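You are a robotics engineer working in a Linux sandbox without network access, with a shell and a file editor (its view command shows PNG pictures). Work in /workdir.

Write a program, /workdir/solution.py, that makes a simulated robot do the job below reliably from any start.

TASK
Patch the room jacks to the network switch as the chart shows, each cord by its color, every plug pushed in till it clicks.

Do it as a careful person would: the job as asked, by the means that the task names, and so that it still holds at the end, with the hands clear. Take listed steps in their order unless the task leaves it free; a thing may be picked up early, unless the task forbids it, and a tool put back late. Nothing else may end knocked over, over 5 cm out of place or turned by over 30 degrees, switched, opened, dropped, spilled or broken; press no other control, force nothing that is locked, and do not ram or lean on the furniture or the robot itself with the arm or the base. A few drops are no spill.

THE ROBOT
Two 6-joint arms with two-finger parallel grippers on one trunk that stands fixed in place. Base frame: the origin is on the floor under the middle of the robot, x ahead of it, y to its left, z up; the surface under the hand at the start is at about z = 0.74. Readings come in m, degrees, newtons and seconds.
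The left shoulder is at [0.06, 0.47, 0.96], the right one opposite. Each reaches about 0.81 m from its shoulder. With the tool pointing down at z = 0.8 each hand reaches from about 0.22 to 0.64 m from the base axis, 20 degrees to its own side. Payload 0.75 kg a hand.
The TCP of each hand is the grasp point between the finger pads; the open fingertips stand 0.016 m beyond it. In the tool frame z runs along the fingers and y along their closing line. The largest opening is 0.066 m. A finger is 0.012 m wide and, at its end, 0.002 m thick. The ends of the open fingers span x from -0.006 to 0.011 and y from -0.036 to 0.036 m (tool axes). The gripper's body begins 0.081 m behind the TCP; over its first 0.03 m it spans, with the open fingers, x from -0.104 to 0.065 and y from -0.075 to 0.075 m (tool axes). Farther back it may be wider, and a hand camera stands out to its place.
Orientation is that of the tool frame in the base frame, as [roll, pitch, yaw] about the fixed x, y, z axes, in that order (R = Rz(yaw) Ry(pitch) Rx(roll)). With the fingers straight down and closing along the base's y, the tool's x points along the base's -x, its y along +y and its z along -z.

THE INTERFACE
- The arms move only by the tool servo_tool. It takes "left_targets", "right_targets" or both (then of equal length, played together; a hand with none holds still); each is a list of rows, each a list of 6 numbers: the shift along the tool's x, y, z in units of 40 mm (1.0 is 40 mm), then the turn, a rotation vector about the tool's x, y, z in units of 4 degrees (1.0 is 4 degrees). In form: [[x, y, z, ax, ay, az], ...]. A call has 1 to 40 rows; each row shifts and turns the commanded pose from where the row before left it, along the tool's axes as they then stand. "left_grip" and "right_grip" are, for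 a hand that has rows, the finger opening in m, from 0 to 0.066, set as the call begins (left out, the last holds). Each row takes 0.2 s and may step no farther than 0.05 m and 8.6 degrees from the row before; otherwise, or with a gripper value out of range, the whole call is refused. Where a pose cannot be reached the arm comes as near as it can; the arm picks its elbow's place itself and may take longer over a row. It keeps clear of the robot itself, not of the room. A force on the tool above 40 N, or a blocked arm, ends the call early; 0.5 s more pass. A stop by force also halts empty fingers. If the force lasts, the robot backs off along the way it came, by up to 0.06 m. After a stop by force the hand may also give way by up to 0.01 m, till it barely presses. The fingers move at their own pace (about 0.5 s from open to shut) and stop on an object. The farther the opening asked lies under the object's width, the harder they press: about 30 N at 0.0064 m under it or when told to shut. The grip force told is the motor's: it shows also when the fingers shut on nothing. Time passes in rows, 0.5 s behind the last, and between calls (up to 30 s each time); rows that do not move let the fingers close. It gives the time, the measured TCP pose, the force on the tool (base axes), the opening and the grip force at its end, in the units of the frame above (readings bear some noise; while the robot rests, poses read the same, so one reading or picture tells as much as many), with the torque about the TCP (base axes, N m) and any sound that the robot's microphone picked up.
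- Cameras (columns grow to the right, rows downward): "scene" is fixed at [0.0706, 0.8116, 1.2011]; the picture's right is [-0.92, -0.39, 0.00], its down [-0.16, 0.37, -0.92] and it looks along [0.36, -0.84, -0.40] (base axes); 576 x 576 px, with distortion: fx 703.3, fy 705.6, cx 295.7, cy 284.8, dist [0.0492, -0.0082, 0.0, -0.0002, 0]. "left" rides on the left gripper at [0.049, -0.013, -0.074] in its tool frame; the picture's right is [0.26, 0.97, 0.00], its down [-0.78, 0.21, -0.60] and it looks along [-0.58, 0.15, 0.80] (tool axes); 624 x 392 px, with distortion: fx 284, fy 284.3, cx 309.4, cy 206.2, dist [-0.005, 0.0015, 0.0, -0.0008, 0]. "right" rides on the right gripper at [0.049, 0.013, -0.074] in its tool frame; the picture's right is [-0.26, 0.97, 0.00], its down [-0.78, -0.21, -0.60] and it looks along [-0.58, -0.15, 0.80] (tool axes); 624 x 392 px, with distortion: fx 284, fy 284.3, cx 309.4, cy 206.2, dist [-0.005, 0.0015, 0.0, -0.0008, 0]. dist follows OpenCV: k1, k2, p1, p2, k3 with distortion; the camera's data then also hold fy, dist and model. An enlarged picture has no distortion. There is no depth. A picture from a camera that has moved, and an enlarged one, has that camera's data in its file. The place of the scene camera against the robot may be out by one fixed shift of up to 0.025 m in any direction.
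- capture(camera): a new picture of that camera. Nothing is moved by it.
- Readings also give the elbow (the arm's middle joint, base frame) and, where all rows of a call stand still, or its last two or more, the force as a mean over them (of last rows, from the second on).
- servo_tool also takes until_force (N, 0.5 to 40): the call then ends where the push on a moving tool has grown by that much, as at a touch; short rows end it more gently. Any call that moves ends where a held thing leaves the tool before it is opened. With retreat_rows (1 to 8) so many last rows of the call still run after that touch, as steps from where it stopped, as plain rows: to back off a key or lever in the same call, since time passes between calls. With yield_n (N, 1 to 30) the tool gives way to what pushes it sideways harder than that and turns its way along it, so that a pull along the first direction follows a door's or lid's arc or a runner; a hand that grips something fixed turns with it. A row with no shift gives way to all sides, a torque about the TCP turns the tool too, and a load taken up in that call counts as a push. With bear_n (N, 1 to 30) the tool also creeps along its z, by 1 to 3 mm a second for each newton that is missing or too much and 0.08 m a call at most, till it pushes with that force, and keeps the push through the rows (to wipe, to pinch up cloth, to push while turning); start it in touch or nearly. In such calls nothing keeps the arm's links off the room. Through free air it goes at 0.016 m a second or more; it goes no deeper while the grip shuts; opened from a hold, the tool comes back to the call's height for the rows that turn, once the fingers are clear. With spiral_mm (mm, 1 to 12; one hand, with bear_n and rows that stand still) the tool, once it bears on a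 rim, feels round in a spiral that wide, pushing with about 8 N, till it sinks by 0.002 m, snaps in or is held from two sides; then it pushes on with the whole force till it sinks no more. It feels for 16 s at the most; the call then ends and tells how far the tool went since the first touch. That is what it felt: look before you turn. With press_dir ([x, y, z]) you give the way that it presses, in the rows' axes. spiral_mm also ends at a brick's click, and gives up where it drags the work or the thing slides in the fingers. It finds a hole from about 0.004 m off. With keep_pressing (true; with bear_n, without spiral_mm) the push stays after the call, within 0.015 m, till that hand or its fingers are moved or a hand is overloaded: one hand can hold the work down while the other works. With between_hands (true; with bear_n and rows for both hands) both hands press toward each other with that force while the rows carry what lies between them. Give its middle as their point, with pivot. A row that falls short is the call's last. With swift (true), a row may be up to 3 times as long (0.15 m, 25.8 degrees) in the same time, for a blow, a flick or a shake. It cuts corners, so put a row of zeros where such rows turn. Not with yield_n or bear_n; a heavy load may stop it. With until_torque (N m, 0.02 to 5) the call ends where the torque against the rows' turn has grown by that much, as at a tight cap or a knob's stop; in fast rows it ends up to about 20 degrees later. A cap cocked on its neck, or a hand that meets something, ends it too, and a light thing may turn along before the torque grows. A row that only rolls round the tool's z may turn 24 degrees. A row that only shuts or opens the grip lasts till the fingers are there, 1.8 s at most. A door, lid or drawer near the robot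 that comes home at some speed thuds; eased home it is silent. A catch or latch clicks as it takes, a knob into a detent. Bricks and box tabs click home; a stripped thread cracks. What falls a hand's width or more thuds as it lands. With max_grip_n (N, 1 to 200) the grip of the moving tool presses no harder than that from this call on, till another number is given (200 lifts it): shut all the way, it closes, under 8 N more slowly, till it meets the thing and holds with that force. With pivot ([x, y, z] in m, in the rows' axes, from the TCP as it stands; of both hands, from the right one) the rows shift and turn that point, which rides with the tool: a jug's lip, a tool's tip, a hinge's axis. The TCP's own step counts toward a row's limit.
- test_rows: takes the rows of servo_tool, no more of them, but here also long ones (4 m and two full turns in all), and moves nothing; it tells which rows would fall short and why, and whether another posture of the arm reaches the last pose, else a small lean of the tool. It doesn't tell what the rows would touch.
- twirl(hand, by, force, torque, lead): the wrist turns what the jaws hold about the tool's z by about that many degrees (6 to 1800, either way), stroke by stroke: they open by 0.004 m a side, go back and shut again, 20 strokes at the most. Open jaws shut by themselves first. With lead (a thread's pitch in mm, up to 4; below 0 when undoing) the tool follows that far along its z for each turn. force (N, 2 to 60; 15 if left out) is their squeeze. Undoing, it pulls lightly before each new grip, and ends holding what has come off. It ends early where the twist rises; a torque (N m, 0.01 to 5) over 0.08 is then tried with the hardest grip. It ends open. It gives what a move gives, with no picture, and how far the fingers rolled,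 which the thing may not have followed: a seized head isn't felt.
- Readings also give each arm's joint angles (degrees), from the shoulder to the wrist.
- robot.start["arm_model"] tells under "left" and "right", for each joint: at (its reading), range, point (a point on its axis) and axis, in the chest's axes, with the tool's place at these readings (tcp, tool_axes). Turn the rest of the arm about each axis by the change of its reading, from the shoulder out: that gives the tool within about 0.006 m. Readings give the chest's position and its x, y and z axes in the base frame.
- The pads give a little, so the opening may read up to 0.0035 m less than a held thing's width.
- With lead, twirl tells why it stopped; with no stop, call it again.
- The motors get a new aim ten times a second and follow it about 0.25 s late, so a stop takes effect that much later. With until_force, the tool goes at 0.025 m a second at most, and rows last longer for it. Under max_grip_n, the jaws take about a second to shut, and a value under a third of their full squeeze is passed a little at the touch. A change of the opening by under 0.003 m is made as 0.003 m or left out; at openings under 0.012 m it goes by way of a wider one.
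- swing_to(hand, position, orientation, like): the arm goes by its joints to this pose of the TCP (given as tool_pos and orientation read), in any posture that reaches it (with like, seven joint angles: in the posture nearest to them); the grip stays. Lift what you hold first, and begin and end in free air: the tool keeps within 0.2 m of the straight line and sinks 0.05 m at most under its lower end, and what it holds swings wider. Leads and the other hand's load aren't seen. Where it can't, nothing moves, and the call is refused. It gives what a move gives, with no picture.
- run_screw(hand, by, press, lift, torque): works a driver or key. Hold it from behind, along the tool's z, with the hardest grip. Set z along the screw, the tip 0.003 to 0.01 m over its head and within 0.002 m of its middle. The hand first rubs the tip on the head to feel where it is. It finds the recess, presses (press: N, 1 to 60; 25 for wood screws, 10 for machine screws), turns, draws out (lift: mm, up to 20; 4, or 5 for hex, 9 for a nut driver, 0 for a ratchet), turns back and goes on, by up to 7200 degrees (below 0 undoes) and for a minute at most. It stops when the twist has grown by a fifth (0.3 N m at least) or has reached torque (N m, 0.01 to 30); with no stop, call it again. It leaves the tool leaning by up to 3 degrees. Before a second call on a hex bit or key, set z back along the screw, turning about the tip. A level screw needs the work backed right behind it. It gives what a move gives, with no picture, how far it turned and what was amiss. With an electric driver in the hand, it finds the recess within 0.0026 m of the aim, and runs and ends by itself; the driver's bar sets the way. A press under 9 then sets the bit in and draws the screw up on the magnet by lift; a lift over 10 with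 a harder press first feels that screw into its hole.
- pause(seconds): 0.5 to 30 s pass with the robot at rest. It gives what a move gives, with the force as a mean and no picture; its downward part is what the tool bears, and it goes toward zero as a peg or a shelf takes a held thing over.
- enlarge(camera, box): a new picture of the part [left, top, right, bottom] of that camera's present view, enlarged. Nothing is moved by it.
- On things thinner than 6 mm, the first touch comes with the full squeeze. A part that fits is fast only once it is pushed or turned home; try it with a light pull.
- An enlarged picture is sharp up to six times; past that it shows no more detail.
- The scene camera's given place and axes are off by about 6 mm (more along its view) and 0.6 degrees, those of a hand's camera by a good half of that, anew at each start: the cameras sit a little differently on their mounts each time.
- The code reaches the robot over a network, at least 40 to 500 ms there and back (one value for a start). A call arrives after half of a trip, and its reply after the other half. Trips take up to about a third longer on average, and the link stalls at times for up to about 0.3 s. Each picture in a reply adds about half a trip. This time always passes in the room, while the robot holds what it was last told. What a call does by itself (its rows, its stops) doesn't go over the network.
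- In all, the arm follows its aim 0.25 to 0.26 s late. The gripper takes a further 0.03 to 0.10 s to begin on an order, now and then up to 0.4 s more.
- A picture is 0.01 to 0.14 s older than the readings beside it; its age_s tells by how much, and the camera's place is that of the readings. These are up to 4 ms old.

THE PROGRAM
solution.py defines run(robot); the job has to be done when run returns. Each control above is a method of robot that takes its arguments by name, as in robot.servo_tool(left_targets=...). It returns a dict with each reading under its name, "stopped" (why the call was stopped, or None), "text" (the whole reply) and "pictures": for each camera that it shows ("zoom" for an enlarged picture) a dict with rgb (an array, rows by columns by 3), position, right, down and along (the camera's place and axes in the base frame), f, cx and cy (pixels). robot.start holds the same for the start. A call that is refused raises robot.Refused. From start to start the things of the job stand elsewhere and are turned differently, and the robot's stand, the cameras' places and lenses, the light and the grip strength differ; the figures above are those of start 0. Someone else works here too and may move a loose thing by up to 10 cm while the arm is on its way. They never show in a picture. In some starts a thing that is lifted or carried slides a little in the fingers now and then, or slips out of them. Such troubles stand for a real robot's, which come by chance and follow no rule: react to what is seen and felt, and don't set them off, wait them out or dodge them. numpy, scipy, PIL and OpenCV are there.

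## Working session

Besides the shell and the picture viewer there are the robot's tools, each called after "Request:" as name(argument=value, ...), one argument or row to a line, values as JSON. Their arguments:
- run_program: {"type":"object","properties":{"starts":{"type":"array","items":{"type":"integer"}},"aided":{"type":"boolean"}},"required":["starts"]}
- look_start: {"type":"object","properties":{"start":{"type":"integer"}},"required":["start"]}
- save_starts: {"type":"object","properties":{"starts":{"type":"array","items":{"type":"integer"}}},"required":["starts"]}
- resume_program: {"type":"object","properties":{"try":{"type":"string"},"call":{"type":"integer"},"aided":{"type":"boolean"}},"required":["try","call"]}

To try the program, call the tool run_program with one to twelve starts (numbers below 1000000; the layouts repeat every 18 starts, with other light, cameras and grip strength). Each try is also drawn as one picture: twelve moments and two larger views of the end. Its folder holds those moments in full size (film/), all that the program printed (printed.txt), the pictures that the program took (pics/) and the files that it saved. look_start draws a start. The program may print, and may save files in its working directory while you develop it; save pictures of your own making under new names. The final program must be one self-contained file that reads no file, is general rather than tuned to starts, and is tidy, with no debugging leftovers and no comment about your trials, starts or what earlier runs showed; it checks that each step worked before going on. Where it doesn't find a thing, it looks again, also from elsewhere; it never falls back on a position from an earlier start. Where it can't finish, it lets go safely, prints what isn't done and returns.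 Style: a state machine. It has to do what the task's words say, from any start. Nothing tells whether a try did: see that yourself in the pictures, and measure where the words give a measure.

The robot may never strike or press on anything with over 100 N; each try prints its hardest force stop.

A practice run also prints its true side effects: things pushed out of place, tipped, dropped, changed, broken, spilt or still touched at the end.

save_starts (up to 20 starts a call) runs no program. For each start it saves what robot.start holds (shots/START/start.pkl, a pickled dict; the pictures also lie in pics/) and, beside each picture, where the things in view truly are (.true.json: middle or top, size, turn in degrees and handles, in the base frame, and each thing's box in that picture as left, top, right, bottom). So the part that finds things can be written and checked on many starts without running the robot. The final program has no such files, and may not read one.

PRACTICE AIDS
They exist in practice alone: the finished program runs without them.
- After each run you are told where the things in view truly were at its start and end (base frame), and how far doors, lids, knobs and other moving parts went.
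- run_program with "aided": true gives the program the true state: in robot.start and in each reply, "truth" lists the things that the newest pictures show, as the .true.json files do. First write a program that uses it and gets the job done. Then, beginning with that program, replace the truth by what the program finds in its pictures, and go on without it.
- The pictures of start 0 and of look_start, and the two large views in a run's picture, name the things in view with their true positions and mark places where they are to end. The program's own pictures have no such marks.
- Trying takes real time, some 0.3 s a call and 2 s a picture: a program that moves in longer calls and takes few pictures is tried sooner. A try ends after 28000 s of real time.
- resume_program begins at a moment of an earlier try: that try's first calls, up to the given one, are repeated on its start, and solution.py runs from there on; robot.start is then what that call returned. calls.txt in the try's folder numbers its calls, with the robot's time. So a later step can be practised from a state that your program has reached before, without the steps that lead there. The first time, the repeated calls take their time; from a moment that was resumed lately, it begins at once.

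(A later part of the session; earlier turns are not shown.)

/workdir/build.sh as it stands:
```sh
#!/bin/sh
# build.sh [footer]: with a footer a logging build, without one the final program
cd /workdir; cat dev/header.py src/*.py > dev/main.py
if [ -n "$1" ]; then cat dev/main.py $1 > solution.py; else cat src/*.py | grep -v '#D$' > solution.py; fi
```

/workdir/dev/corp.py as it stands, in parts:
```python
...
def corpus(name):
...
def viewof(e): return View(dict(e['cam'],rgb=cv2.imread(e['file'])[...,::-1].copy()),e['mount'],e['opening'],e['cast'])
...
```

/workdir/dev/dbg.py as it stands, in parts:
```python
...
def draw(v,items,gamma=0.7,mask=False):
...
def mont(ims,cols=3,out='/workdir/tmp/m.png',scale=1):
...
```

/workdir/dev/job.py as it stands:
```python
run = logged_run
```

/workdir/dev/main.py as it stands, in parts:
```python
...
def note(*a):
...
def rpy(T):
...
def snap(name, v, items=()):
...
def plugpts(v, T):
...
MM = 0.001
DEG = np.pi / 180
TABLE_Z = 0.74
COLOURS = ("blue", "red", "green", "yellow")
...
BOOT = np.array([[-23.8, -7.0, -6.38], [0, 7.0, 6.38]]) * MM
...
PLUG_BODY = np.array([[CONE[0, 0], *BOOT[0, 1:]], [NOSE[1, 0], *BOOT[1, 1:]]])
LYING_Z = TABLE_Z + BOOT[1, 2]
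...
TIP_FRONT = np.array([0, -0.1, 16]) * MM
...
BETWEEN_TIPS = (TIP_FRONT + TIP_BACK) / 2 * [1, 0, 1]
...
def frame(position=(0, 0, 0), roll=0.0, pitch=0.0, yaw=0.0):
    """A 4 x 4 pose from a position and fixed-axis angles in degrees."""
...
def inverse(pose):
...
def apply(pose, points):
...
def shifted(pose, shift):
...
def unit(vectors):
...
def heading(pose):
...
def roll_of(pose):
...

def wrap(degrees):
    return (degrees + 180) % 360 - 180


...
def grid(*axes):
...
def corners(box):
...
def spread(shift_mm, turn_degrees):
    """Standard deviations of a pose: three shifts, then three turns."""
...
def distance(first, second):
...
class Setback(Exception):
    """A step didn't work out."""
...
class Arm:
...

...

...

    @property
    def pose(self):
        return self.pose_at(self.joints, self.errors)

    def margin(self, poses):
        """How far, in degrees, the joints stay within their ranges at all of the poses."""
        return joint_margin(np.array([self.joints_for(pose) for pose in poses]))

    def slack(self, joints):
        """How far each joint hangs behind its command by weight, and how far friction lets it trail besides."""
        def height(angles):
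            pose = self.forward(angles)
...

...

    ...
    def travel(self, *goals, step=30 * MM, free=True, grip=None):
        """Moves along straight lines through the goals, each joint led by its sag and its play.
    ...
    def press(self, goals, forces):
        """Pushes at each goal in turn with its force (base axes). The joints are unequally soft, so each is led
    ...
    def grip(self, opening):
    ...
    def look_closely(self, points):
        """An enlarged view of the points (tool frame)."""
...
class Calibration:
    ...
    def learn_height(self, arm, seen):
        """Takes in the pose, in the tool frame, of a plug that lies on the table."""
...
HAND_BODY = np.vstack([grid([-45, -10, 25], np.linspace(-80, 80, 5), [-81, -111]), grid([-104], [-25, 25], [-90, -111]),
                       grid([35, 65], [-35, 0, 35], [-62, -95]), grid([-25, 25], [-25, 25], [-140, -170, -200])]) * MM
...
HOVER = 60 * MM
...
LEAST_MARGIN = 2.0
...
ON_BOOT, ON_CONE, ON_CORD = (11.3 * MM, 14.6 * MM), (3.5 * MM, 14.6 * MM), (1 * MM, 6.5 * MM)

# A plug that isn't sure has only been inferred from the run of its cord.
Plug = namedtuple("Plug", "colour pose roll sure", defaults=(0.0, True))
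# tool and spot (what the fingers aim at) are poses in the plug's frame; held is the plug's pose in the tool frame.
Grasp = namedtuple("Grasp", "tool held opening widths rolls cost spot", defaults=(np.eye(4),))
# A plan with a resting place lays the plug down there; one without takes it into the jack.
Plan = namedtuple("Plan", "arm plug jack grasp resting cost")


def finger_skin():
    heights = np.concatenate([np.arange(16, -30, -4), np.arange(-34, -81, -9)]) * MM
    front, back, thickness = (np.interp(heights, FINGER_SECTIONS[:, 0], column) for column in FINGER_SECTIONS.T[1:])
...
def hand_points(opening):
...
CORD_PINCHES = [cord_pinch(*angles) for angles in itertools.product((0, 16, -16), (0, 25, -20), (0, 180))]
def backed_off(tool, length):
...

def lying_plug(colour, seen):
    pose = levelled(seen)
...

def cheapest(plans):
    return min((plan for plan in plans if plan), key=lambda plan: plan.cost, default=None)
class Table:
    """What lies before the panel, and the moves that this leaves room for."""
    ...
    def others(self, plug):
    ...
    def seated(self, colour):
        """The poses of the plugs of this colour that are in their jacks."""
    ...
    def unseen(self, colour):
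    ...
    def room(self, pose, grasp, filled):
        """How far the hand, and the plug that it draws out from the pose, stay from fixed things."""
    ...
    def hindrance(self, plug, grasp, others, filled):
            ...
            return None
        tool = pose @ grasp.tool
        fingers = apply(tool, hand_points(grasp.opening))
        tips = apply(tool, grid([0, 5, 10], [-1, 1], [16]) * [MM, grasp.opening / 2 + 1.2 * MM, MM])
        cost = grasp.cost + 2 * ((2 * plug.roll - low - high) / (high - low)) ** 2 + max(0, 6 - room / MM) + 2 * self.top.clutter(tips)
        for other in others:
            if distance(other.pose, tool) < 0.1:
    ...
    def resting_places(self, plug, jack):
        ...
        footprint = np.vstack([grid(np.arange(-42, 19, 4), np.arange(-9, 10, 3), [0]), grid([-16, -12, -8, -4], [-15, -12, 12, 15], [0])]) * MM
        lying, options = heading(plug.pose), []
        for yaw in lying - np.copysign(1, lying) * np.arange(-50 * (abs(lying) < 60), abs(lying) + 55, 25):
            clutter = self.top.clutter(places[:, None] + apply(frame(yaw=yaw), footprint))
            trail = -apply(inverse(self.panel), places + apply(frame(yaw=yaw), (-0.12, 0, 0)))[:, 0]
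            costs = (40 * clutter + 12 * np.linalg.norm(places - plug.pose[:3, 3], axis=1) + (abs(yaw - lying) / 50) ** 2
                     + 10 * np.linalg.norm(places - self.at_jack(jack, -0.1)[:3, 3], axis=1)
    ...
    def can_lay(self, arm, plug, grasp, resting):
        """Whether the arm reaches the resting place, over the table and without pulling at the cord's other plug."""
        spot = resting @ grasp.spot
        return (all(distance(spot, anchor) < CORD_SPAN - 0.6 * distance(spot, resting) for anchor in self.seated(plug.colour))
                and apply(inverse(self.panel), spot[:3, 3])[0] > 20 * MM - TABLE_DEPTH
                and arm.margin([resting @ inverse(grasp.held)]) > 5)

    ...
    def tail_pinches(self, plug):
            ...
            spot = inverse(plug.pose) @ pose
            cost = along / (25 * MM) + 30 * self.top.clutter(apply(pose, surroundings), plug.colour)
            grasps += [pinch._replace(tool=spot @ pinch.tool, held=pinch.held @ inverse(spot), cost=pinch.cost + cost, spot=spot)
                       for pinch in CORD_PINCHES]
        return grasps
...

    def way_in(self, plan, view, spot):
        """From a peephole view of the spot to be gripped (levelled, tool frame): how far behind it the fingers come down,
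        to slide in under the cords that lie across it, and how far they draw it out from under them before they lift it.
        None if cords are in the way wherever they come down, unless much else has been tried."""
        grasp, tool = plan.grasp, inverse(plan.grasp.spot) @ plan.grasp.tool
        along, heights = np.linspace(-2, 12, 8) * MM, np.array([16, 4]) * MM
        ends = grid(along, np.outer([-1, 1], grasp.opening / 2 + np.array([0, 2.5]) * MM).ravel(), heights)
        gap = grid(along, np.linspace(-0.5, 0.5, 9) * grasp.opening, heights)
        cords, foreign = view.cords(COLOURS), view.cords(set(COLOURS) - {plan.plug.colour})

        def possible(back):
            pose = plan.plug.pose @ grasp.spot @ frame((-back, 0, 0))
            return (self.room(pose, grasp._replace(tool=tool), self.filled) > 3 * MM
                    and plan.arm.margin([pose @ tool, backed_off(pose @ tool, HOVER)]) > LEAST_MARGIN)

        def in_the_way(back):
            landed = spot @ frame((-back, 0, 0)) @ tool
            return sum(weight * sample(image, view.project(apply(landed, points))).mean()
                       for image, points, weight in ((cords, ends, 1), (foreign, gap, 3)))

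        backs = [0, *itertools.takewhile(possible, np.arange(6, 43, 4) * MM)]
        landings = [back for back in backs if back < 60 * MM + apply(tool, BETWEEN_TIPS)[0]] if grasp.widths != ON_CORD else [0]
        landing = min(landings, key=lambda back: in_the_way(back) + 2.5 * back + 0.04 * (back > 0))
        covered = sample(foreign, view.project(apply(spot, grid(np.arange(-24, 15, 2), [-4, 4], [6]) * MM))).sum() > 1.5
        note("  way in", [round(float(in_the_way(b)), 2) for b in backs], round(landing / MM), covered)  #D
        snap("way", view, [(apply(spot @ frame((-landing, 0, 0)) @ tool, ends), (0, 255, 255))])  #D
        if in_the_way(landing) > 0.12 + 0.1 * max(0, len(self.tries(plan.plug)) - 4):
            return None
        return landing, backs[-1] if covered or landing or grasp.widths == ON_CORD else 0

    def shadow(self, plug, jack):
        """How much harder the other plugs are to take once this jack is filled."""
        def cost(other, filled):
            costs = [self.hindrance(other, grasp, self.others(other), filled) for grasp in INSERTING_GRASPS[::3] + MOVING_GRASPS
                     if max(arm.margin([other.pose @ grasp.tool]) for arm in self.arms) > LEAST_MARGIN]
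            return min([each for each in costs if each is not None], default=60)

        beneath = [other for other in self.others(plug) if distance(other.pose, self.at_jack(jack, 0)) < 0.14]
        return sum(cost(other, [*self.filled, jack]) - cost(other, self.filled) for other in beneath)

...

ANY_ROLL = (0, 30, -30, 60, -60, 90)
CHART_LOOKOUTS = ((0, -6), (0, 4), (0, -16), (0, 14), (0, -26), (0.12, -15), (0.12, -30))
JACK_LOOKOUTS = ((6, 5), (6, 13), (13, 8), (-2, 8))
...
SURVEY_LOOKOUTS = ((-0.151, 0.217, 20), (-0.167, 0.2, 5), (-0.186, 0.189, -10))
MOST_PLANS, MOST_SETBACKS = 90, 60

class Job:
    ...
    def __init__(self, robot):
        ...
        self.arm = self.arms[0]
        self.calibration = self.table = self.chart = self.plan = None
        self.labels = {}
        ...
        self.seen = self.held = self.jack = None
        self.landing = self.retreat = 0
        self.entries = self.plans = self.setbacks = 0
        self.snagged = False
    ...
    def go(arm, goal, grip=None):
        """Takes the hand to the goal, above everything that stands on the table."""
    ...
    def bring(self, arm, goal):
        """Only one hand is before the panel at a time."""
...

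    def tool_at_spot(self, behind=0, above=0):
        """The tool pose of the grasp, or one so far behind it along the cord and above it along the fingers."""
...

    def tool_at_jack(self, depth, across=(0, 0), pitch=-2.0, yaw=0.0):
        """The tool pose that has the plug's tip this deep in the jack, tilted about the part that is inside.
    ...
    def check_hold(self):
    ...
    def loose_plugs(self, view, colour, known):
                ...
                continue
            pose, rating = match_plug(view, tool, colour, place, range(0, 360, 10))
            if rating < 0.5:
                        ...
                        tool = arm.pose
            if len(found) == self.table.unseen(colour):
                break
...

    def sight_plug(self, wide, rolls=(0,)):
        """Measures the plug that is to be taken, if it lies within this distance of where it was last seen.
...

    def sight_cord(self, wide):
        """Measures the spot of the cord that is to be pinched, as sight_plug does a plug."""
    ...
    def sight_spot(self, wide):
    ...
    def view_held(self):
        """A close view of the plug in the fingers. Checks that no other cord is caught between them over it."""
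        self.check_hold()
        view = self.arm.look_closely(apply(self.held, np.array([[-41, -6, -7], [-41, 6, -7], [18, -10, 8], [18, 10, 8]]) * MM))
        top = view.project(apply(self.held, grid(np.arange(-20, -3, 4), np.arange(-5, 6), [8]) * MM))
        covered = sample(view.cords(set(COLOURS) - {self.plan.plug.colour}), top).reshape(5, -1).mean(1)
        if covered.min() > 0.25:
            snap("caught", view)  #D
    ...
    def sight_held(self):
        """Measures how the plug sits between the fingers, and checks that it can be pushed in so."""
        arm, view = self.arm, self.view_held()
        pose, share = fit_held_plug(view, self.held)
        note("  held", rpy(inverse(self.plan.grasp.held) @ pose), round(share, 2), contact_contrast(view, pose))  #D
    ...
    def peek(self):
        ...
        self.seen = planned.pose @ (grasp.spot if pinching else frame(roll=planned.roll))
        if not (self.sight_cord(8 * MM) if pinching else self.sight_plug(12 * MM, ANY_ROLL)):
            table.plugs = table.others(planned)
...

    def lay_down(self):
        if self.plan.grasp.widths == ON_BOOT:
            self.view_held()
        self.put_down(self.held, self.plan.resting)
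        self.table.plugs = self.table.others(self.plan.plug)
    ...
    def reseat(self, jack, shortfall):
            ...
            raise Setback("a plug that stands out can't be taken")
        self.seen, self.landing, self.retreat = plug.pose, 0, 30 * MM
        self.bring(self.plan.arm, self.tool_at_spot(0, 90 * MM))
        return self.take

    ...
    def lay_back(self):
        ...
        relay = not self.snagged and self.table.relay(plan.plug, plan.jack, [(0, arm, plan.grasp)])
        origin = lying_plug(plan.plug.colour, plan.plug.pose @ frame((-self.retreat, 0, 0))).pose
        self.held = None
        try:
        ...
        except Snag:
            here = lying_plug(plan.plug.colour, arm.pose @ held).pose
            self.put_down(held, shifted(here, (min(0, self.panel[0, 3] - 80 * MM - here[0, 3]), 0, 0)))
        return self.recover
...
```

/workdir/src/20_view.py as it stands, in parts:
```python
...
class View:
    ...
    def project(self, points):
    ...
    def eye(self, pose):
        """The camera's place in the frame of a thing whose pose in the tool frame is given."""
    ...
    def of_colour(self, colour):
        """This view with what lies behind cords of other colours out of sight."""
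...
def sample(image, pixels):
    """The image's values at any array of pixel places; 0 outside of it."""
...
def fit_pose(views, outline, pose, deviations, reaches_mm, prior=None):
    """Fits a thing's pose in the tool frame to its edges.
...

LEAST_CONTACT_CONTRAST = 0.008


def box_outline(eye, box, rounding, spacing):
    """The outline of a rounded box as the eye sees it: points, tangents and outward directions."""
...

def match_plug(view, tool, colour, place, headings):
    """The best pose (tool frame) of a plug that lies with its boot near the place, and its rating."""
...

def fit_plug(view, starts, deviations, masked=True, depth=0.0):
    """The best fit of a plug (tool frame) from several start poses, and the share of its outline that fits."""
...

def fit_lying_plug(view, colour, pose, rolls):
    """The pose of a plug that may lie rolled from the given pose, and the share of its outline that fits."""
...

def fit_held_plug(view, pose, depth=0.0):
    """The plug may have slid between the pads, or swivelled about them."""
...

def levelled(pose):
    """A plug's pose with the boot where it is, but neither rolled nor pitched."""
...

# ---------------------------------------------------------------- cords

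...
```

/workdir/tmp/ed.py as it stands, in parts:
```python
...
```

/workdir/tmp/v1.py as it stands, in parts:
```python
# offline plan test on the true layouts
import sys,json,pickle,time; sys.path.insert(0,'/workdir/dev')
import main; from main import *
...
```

View /workdir/tmp/m.png

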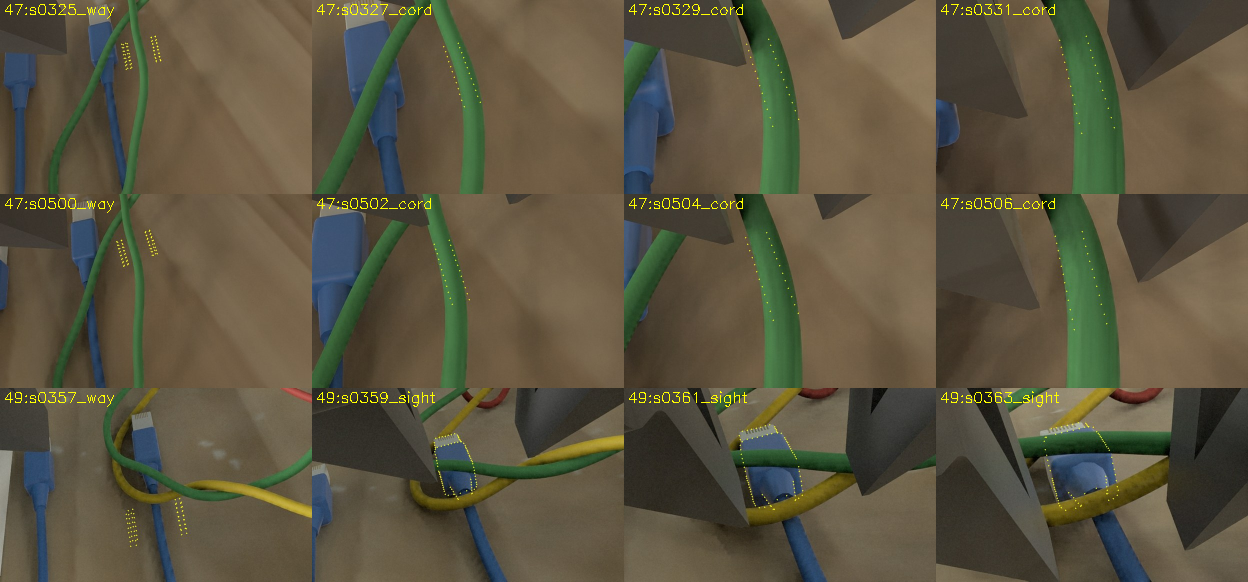

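```bash
cd /workdir; cat > tmp/e1.py <<'E'
import sys; sys.path.insert(0,'/workdir/tmp')
from ed import Ed
g=Ed('g')
g.rep('''def wrap(degrees):''','''def pitch_of(pose):
    return -np.arcsin(np.clip(pose[2, 0], -1, 1)) / DEG


def wrap(degrees):''')
g.save()

v=Ed('v')
v.rep('''LEAST_CONTACT_CONTRAST = 0.008
''','''LEAST_CONTACT_CONTRAST = 0.008
# A plug's pose in the tool frame, the share of its outline that fits there, and how well its colours do.
Sighting = namedtuple("Sighting", "pose share rating")
''')
v.between('def match_plug(','def fit_plug(','''def turned(plug, roll=0.0, pitch=0.0, yaw=0.0):
    """A plug's pose, turned about the middle of its boot."""
    return plug @ frame(BOOT.mean(0), roll, pitch, yaw) @ frame(-BOOT.mean(0))


def levelled(plug):
    """A plug's pose with the boot where it is, but neither rolled nor pitched."""
    return turned(plug, -roll_of(plug)) @ turned(np.eye(4), pitch=-pitch_of(plug))


def match_plug(view, colour, level, angles, wide, depths):
    """Tries a level plug (tool frame) turned by each of the angles, and shifted across and along the line of sight.
    Gives the best pose for each, as (rating, pose), the best first."""
    sight = unit(apply(level, BOOT.mean(0)) - view.mount[:3, 3])
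    across, steps = unit(np.cross(sight, view.mount[:3, 0])), np.arange(-wide, wide + 0.1 * MM, 2 * MM)
    shifts, found = grid(steps, steps, depths) @ [across, np.cross(sight, across), sight], []
    for pose in (turned(level, *each) for each in angles):
        rating = rate_plug(view, colour, pose, shifts)
        found.append((rating.max(), shifted(pose, shifts[rating.argmax()])))
    return sorted(found, key=lambda match: -match[0])


''')
v.between('def fit_lying_plug(','def fit_held_plug(','''def refit_plug(view, colour, pose):
    """The Sighting of a plug whose pose is roughly known."""
    deviations = spread(5, (8, 7, 12))
    rough, _, _ = fit_pose([view], plug_by_colour(colour), pose, deviations, (3, 2, 1))
    fit, share = fit_plug(view, [rough, pose] + [rough @ frame((x * MM, 0, 0)) for x in (-2, 2)], deviations)
    return Sighting(fit, share, rate_plug(view, colour, fit, np.zeros((1, 3)))[0])


def find_plug(view, tool, colour, pose, wide):
    """The Sighting of a plug near the pose, which may also be rolled, propped up or hanging on other cords."""
    plain = refit_plug(view, colour, shift_onto_plug(view, colour, pose, wide)[0])
    found = [plain]
    if plain.share < 0.8 or plain.rating < 0.7:
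        angles = grid((0, 30, 60), (-25, 0, 20, 40, 60), (-24, -12, 0, 12, 24))
        for _, start in match_plug(view, colour, inverse(tool) @ levelled(tool @ plain.pose), angles, 10 * MM, np.arange(-45, 16, 15) * MM)[:5]:
            found += [refit_plug(view, colour, start @ frame(roll=roll)) for roll in (0, 90)]
    best = max(found, key=lambda each: each.share + each.rating - (each is not plain) * (0.05 + max(0, 0.75 - each.share)))
    return best._replace(pose=right_way_round(view, best.pose))


''')
v.between('def levelled(pose):','# ---------------------------------------------------------------- cords','')
v.save()

p=Ed('p')
p.rep('''# A plug that isn't sure has only been inferred from the run of its cord.
''','''# A plug's pose leaves out its roll. One that isn't sure has only been inferred from the run of its cord.
''')
p.rep('''Plan = namedtuple("Plan", "arm plug jack grasp resting cost")
''','''Plan = namedtuple("Plan", "arm plug jack grasp resting cost")
# The fingers come down so far back and aside of the spot, and draw it back by the retreat before they lift it.
# With a parting height they come down shut, and open only at that height to part the cords that hang over the spot.
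Way = namedtuple("Way", "back aside parting retreat")
''')
p.between('def lying_plug(','def cheapest(','''def displaced(spot, back, aside=0.0):
    """A pose, moved back and aside over the table."""
    return shifted(spot, levelled(spot)[:3, :3] @ (-back, aside, min(back, 2.5 * MM)))


def lying(plug):
    """The pose of a plug, laid flat on the table."""
    level = levelled(plug)
    return shifted(level, (0, 0, LYING_Z - level[2, 3]))


def loose_plug(colour, seen):
    """A plug as it was seen. One that seems to lie nearly flat is taken to do so, and none reaches into the table."""
    rise, pitch = levelled(seen)[2, 3] - LYING_Z, pitch_of(seen)
    if abs(pitch) < 7 and rise < 9 * MM:
        return Plug(colour, lying(seen), roll_of(seen))
    rise = max(rise, (25 * abs(np.sin(pitch * DEG)) - 2.5) * MM)
    return Plug(colour, shifted(turned(lying(seen), pitch=pitch), (0, 0, rise)), roll_of(seen))


''')
p.rep('''        tool = pose @ grasp.tool
        fingers = apply(tool, hand_points(grasp.opening))
''','''        tool = pose @ grasp.tool
        if apply(tool, HAND_BODY)[:, 2].min() < TABLE_Z + 8 * MM:
            return None
        fingers = apply(tool, hand_points(grasp.opening))
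''')
p.rep('''        lying, options = heading(plug.pose), []
        for yaw in lying - np.copysign(1, lying) * np.arange(-50 * (abs(lying) < 60), abs(lying) + 55, 25):''','''        before, options = heading(plug.pose), []
        for yaw in before - np.copysign(1, before) * np.arange(-50 * (abs(before) < 60), abs(before) + 55, 25):''')
p.rep('(abs(yaw - lying) / 50)','(abs(yaw - before) / 50)')
p.rep('''        spot = resting @ grasp.spot
        return (all(''','''        spot = resting @ inverse(grasp.held)
        return (all(''')
p.rep('''                and arm.margin([resting @ inverse(grasp.held)]) > 5)''','''                and arm.margin([spot]) > 5)''')
p.rep('''            cost = along / (25 * MM) + 30 * self.top.clutter(apply(pose, surroundings), plug.colour)
            grasps += [pinch._replace(tool=spot @ pinch.tool, held=pinch.held @ inverse(spot), cost=pinch.cost + cost, spot=spot)
                       for pinch in CORD_PINCHES]''','''            cost = along / (25 * MM) + (along / (70 * MM)) ** 2 + 30 * self.top.clutter(apply(pose, surroundings), plug.colour)
            grasps += [pinch._replace(tool=spot @ pinch.tool, held=pinch.held @ inverse(pose) @ lying(plug.pose), cost=pinch.cost + cost, spot=spot)
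                       for pinch in CORD_PINCHES]''')
p.between('    def way_in(','    def shadow(','''    def way_in(self, plan, view, spot):
        """The Way to the spot that is to be gripped, from a peephole view of it; None if cords are in the way everywhere.
        Cords that lie across the spot are passed from behind, and plugged ones that hang along it are parted."""
        arm, grasp, tool = plan.arm, plan.grasp, inverse(plan.grasp.spot) @ plan.grasp.tool
        cords, foreign = view.cords(COLOURS), view.cords(set(COLOURS) - {plan.plug.colour})
        along, heights = np.linspace(-2, 12, 8) * MM, np.array([16, 4]) * MM
        parting = (BOOT[1, 2] + 1.5 * MM - apply(tool, BETWEEN_TIPS)[2]) / -tool[2, 2]
        ends = grid(along, np.outer([-1, 1], grasp.opening / 2 + np.array([0, 2.5]) * MM).ravel(), heights)
        gap = grid(along, np.linspace(-0.5, 0.5, 9) * grasp.opening, heights)
        shut = grid(along, np.linspace(-4, 4, 5) * MM, TIP_FRONT[2] - parting - np.arange(0, 37, 12) * MM)

        def share(image, pose, points):
            return sample(image, view.project(apply(inverse(arm.pose) @ pose, points))).mean()

        def free_to(back, aside):
            pose = displaced(spot, back, aside)
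            return (self.room(pose, grasp._replace(tool=tool), self.filled) > 3 * MM
                    and arm.margin([pose @ tool, backed_off(pose @ tool, HOVER)]) > LEAST_MARGIN)

        def in_the_way(way):
            landed = displaced(spot, way.back, way.aside) @ tool
            return 2 * share(foreign, landed, shut) if way.parting else share(cords, landed, ends) + 3 * share(foreign, landed, gap)

        tries, ways = len(self.tries(plan.plug)), []
        farthest = 0 if grasp.widths == ON_CORD else 60 * MM + apply(tool, BETWEEN_TIPS)[0]
        may_part = tries > 2 or any(colour != plan.plug.colour for colour in self.filled.values())
        for aside in np.arange(-28, 29, 4) * MM if may_part else [0]:
            backs = [0] * (not aside) + list(itertools.takewhile(lambda back: free_to(back, aside), np.arange(0 if aside else 6, 43, 6) * MM))
            ways += [Way(back, aside, height, backs[-1]) for back in backs if back <= farthest
                     for height in [0] * (not aside) + [parting] * may_part]
        way = min(ways, key=lambda way: in_the_way(way) + 2.5 * way.back + 0.04 * (way.back > 0) + 4 * abs(way.aside) + 0.1 * (way.parting > 0))
        covered = share(foreign, spot, grid(np.arange(-24, 15, 2), [-4, 4], [6]) * MM) > 0.04
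        note("  way in", (np.array(way) / MM).round(), round(float(in_the_way(way)), 2), "plain", round(float(min(in_the_way(w) for w in ways if not w.parting)), 2), covered)  #D
        snap("way", view, [(apply(inverse(arm.pose) @ displaced(spot, way.back, way.aside) @ tool, shut if way.parting else ends), (255, 255, 255))])  #D
        if in_the_way(way) > 0.12 + 0.1 * max(0, tries - 4):
            return None
        return way if covered or way.back or way.parting or grasp.widths == ON_CORD else way._replace(retreat=0)

''')
p.save()

j=Ed('j')
j.rep('ANY_ROLL = (0, 30, -30, 60, -60, 90)\n','')
j.rep('MOST_PLANS, MOST_SETBACKS = 90, 60','MOST_PLANS, MOST_SETBACKS = 150, 80')
j.rep('self.table = self.chart = self.plan = None','self.table = self.chart = self.plan = self.way = None')
j.rep('        self.landing = self.retreat = 0\n','')
j.between('    def tool_at_spot(','    def tool_at_jack(','''    @property
    def spot(self):
        """The pose of the spot that is being gripped, without its roll."""
        return self.seen @ frame(roll=-roll_of(self.seen))

    def tool_at_spot(self, above=0, back=0, aside=0):
        """The tool pose of the grasp, or one so far above it along the fingers, and back and aside over the table."""
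        grasp = self.plan.grasp
        return backed_off(displaced(self.spot, back, aside) @ inverse(grasp.spot) @ grasp.tool, above)

''')
j.between('            pose, rating = match_plug(','            if len(found) == self.table.unseen(colour):','''            flat = inverse(tool) @ frame(place - BOOT.mean(0))
            depth = 10 * MM / max(0.3, unit(apply(tool, view.mount[:3, 3]) - place)[2])
            rating, pose = match_plug(view, colour, flat, grid([0], [0], range(0, 360, 10)), 6 * MM, (-depth, 0, depth))[0]
            if rating < 0.45:
                continue
            close = arm.look_closely(apply(pose, corners([[-0.045, -0.02, -0.01], [0.025, 0.02, 0.01]]))).of_colour(colour)
            pose, share, rating = find_plug(close, tool, colour, pose, 4 * MM)
            note("  plug", colour, rpy(inverse(self.panel) @ tool @ pose), round(share, 2), round(rating, 2))  #D
            snap("plug", close, [(plugpts(close, pose), (0, 255, 255))])  #D
            plug = loose_plug(colour, tool @ pose)
            if (rating > 0.45 and share > 0.5 and rating + share > 1.2
                    and all(distance(plug.pose, other) > 12 * MM for other in [each.pose for each in known + found] + self.table.seated(colour))):
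                found.append(plug)
                if not self.plans and lies_flat(plug.pose):
                    self.calibration.learn_height(arm, pose)
                    tool = arm.pose
''')
j.between('    def sight_plug(','    def sight_cord(','''    def sight_plug(self, wide, afresh=False):
        """Measures the plug that is to be taken, if it lies within this distance of where it was last seen.
        Afresh, it may also be tilted otherwise. Tells whether it was seen."""
        arm, colour = self.arm, self.plan.plug.colour
        expected = inverse(arm.pose) @ self.seen
        view = arm.look_closely(apply(expected, corners(PLUG_BODY + np.array([[-1], [1]]) * (wide + 2 * MM)))).of_colour(colour)
        pose, share, rating = (find_plug(view, arm.pose, colour, expected, wide) if afresh
                               else refit_plug(view, colour, shift_onto_plug(view, colour, expected, wide)[0]))
        note("  sight plug", rpy(inverse(expected) @ pose), round(share, 2), round(rating, 2), contact_contrast(view, pose))  #D
        snap("sight", view, [(plugpts(view, pose), (0, 255, 255))])  #D
        if rating < 0.45 or share < 0.45 or rating + share < 1.1 or distance(pose, expected) > (4 if afresh else 2) * wide + 2 * MM:
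            return False
        self.seen = arm.pose @ pose
        return True

''')
j.between('        top = view.project(apply(self.held, grid(np.arange(-20','        if covered.min() > 0.25:','''        held, half = self.held @ self.plan.grasp.spot, self.arm.opening / 2
        rows = apply(inverse(held), BETWEEN_TIPS)[0] + np.arange(-10, 7, 4) * MM
        top = view.project(apply(held, grid(rows, np.linspace(-0.8, 0.8, 11) * half, [half + 1.5 * MM])))
        covered = sample(view.cords(set(COLOURS) - {self.plan.plug.colour}), top).reshape(5, -1).mean(1)
        note("  covered", covered.round(2))  #D
''')
j.rep('''        view = self.arm.look_closely(apply(self.held, np.array([[-41, -6, -7], [-41, 6, -7], [18, -10, 8], [18, 10, 8]]) * MM))
''','''        view = self.arm.look_closely(np.array([[36, -7, 20], [36, 7, 20], [-23, -10, 5], [-23, 10, 5]]) * MM if self.plan.grasp.widths != ON_BOOT
                                     else apply(self.held, np.array([[-41, -6, -7], [-41, 6, -7], [18, -10, 8], [18, 10, 8]]) * MM))
''')
j.between('        if not (self.sight_cord(8 * MM) if pinching','    def lay_down(','''        if not (self.sight_cord(8 * MM) if pinching else self.sight_plug(12 * MM, afresh=True)):
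            table.plugs = table.others(planned)
            raise Setback("the plug is not where it was")
        plug = loose_plug(planned.colour, self.seen)
        change = inverse(planned.pose) @ plug.pose
        if not pinching and (distance(plug.pose, planned.pose) > 14 * MM or abs(heading(change)) > 14 or abs(pitch_of(change)) > 10
                             or not grasp.rolls[0] - 5 < plug.roll < grasp.rolls[1] + 5):
            table.plugs, self.way = table.others(planned) + [plug], None
        else:
            around = apply(inverse(arm.pose) @ self.spot, corners(np.array([[-75, -30, -6], [20, 30, 15]]) * MM))
            self.way = table.way_in(plan, arm.look_closely(around), self.spot)
        if not self.way:
            table.tried.append(plan)
            return self.choose
        return self.approach

    def approach(self):
        """Closes in on the spot, looking again at each step. Shut fingers push hanging cords aside as they move over it and open."""
        arm, grasp, (back, aside, parting, _) = self.arm, self.plan.grasp, self.way
        self.go(arm, self.tool_at_spot(HOVER, back, aside), 0 if parting else grasp.opening)
        seen = self.sight_spot(12 * MM)
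        if parting:
            arm.travel(self.tool_at_spot(parting, back, aside), self.tool_at_spot(parting, back), step=8 * MM, free=False)
            arm.grip(grasp.opening)
        else:
            arm.travel(self.tool_at_spot(24 * MM, back), step=10 * MM)
        if not self.sight_spot(5 * MM if seen and not parting else 10 * MM) and not seen:
            raise Setback("the plug is not where it was")
        arm.travel(self.tool_at_spot(0 if back else 7 * MM, back), step=6 * MM, free=not back)
        self.sight_spot(3 * MM)
        return self.take

    def take(self):
        """Sets the fingertips on the table, if the spot lies on it, and grips."""
        arm, grasp, goal = self.arm, self.plan.grasp, self.tool_at_spot()
        arm.travel(goal, step=4 * MM, free=False)
        note("  landed", ((arm.pose - goal)[:3, 3] / MM).round(1), arm.force)  #D
        if lies_flat(self.plan.plug.pose @ grasp.spot) and arm.pose[2, 3] - goal[2, 3] < 7 * MM:
            depth, force = (3 * MM, 5) if grasp.widths == ON_CORD else (0, 2)
            arm.press([shifted(goal, (0, 0, -depth))], [np.array([0, 0, -force - 5 * abs(goal[2, 1])])])
        note("  pressed", ((arm.pose - goal)[:3, 3] / MM).round(1), arm.force)  #D
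        if arm.pose[2, 3] - goal[2, 3] > 6.5 * MM:
            raise Setback("the fingers came down on something")
        arm.grip(0)
        self.held = grasp.held
        note("  closed", arm.opening, ((arm.pose - goal)[:3, 3] / MM).round(1), arm.force)  #D
        self.check_hold()
        return self.lift

    def lift(self):
        """Draws what is held out from under the cords by the way that the fingers came, and lifts it."""
        arm, way = self.arm, self.way
        drawn = shifted(arm.pose, levelled(self.seen)[:3, :3] @ (-way.retreat, way.aside, way.retreat / 10))
        arm.travel(drawn, backed_off(drawn, HOVER), step=12 * MM)
        self.check_hold()
        return self.carry if self.plan.resting is None else self.lay_down

''')
j.rep('''        if self.plan.grasp.widths == ON_BOOT:
            self.view_held()
''','''        self.view_held()
''')
j.rep('''        self.seen, self.landing, self.retreat = plug.pose, 0, 30 * MM
        self.bring(self.plan.arm, self.tool_at_spot(0, 90 * MM))
        return self.take''','''        self.seen, self.way = plug.pose, Way(0, 0, 0, 30 * MM)
        self.bring(self.plan.arm, self.tool_at_spot(90 * MM))
        return self.approach''')
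j.rep('''        origin = lying_plug(plan.plug.colour, plan.plug.pose @ frame((-self.retreat, 0, 0))).pose
''','''        origin = displaced(plan.plug.pose, self.way.retreat, self.way.aside)
''')
j.rep('''            here = lying_plug(plan.plug.colour, arm.pose @ held).pose
''','''            here = lying(arm.pose @ held)
''')
j.save()
p=Ed('p').rep('''def loose_plug(''','''def lies_flat(plug):
    return abs(pitch_of(plug)) < 1 and plug[2, 3] < LYING_Z + 1 * MM


def loose_plug(''').save()
E
python3 tmp/e1.py; grep -n "lying_plug\|landing\|self.retreat\|ANY_ROLL" src/*.py; ./build.sh dev/job.py; python3 -c "import solution"
```

```text
(no output)
```

```bash
cd /workdir; cat > tmp/e2.py <<'E'
import sys; sys.path.insert(0,'/workdir/tmp')
from ed import Ed
Ed('v').rep('''    return turned(plug, -roll_of(plug)) @ turned(np.eye(4), pitch=-pitch_of(plug))''','''    return frame(apply(plug, BOOT.mean(0)), yaw=heading(plug)) @ frame(-BOOT.mean(0))''').save()
j=Ed('j')
j.between('        view = self.arm.look_closely(np.array([[36, -7','        rows = apply(inverse(held)','''        held, half = self.held @ self.plan.grasp.spot, self.arm.opening / 2
        view = self.arm.look_closely(apply(held, np.array([[-41, -6, -7], [-41, 6, -7], [18, -10, 8], [18, 10, 8]]) * MM))
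''').save()
E
python3 tmp/e2.py; ./build.sh dev/job.py; cat > tmp/z2.py <<'E'
import sys; sys.path.insert(0,'/workdir/tmp'); sys.path.insert(0,'/workdir/dev')
from corp import *
import main
from v1 import arms,CH,R
A=arms(0); ims=[]
def sn(name,v,items=()):
    im=draw(v,items); cv2.putText(im,tag,(3,14),0,.5,(255,255,255),1); ims.append(im)
main.snap=sn; main.note=lambda *a: print(tag,*a)
for a in sys.argv[1:]:
  s,ns=a.split(':'); C=corpus(glob.glob(f'/workdir/tmp/corpus/*_start{s}.pkl')[0].split('/')[-1][:-4])
  for n in map(int,ns.split(',')):
    e=C[n]; tag=f'{s}:{n}'; c=R(); c.panel=e['panel']; t=Table(A,c); t.filled=e['filled']
    arm=A[e['arm']=='right']; arm.joints=e['joints']; arm.errors=e['errors']; pl=e['plan']
    plan=Plan(arm,Plug(*pl['plug']),pl['jack'],Grasp(*pl['grasp']),None,0); t0=time.time()
    w=t.way_in(plan,viewof(e),e['seen']@frame(roll=-roll_of(e['seen']))); print('   ',w is not None,round(time.time()-t0,1))
mont(ims,4,scale=.62)
E
python3 tmp/z2.py 47:226,270,276,285,309,347,379,388,459,835,903,944 48:350,531 49:354,357
```

```text
47:226   way in [ 0.  0. 13. 42.] 0.0 plain 0.64 False
    True 0.2
47:270   way in [ 0.  0. 14. 42.] 0.0 plain 0.61 False
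    True 0.2
47:276   way in [ 0. -8. 10. 42.] 0.0 plain 0.52 True
    True 0.2
47:285   way in [ 0. -8. 12. 42.] 0.0 plain 0.72 True
    True 0.2
47:309   way in [ 0.  0. 14. 42.] 0.02 plain 0.73 True
    True 0.2
47:347   way in [ 0.  0. 13. 42.] 0.0 plain 0.57 False
    True 0.2
47:379   way in [ 0.  0. 14. 42.] 0.0 plain 0.61 False
    True 0.2
47:388   way in [ 0.  0. 13. 42.] 0.0 plain 0.68 False
    True 0.2
47:459   way in [ 0. -8. 14. 42.] 0.0 plain 0.76 True
    True 0.2
47:835   way in [ 0.  0. 11.  0.] 1.01 plain 1.61 True
    False 0.1
47:903   way in [ 0.  0. 11.  0.] 0.25 plain 1.93 False
    False 0.1
47:944   way in [ 0. 20. 11. 42.] 0.0 plain 1.23 True
    True 0.2
48:350   way in [ 0.  8. 12. 42.] 0.01 plain 0.14 True
    True 0.2
48:531   way in [ 0.  0. 13. 42.] 0.0 plain 0.67 False
    True 0.2
49:354   way in [ 0.  0. 13. 42.] 0.01 plain 0.14 False
    True 0.2
49:357   way in [ 0. -8. 14. 42.] 0.0 plain 0.16 True
    True 0.2
```

View /workdir/tmp/m.png

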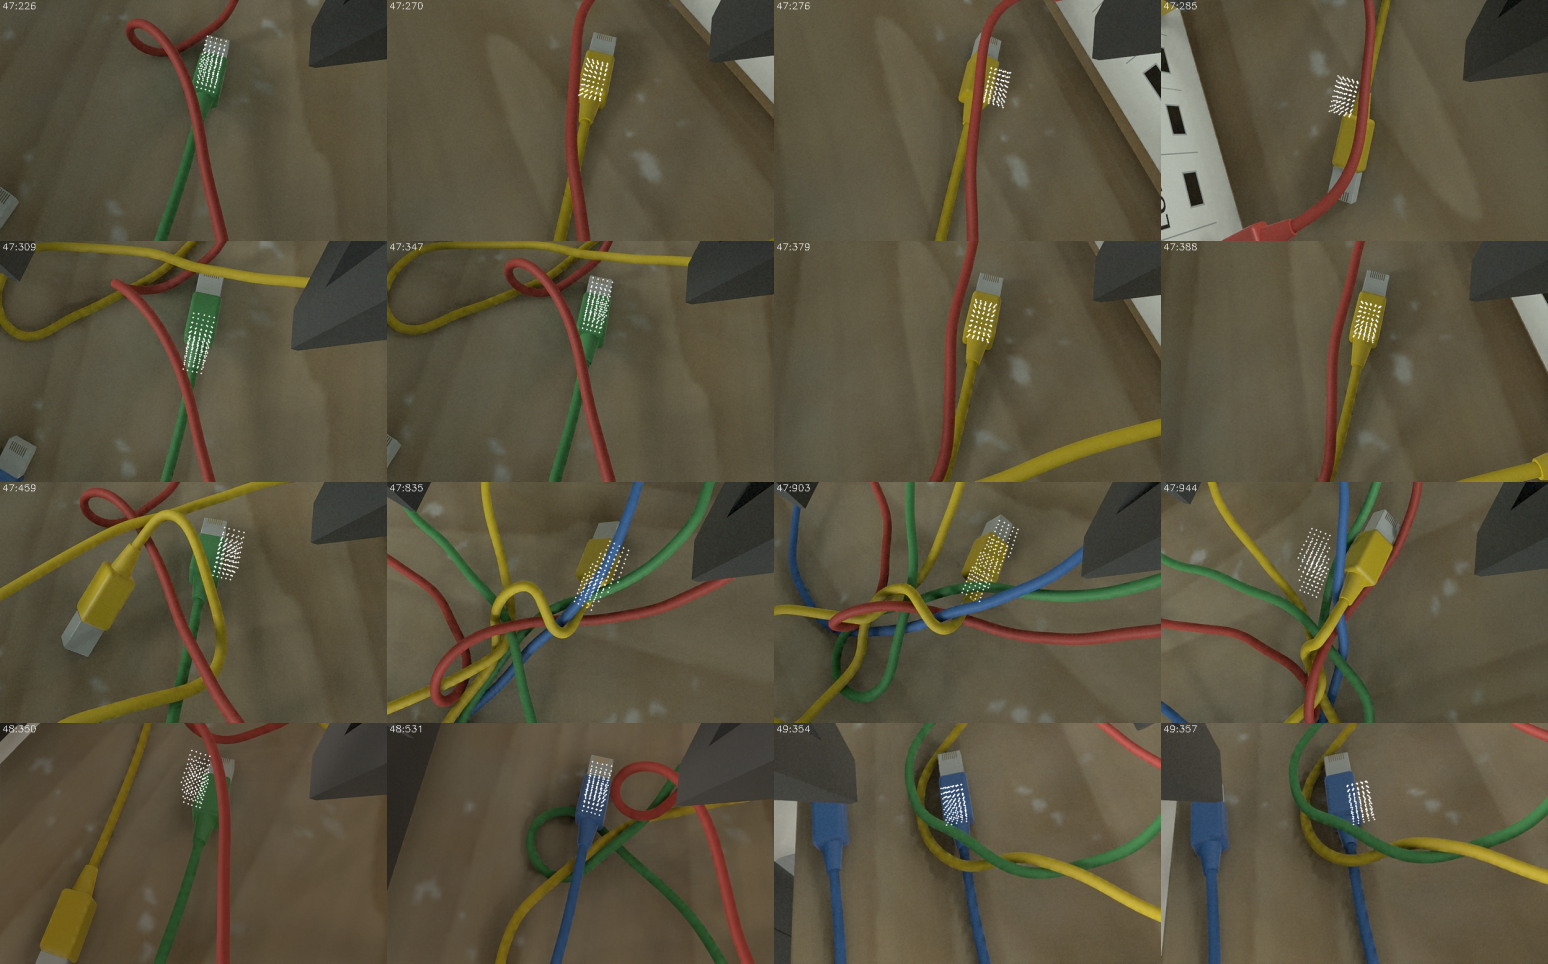

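```bash
cd /workdir; cat > tmp/e3.py <<'E'
import sys; sys.path.insert(0,'/workdir/tmp')
from ed import Ed
p=Ed('p')
p.rep('''            return 2 * share(foreign, landed, shut) if way.parting else share(cords, landed, ends) + 3 * share(foreign, landed, gap)
''','''            if way.parting:
                return 2 * share(foreign, landed, shut) + 0.3 * share(foreign, landed, shut * [1, 2, 1])
            return share(cords, landed, ends) + 3 * share(foreign, landed, gap)
''').save()
E
python3 tmp/e3.py; ./build.sh dev/job.py; python3 tmp/z2.py 47:226,270,276,309,379,459 49:354 | grep way
```

```text
47:226   way in [ 0. -4. 13. 42.] 0.0 plain 0.64 False
47:270   way in [ 0. -4. 14. 42.] 0.0 plain 0.61 False
47:276   way in [  0. -12.  10.  42.] 0.0 plain 0.52 True
47:309   way in [ 0. -4. 14. 42.] 0.0 plain 0.73 True
47:379   way in [ 0.  0. 14. 42.] 0.0 plain 0.61 False
47:459   way in [ 0. -8. 14. 42.] 0.01 plain 0.76 True
49:354   way in [ 0. -4. 13. 42.] 0.0 plain 0.14 False
```

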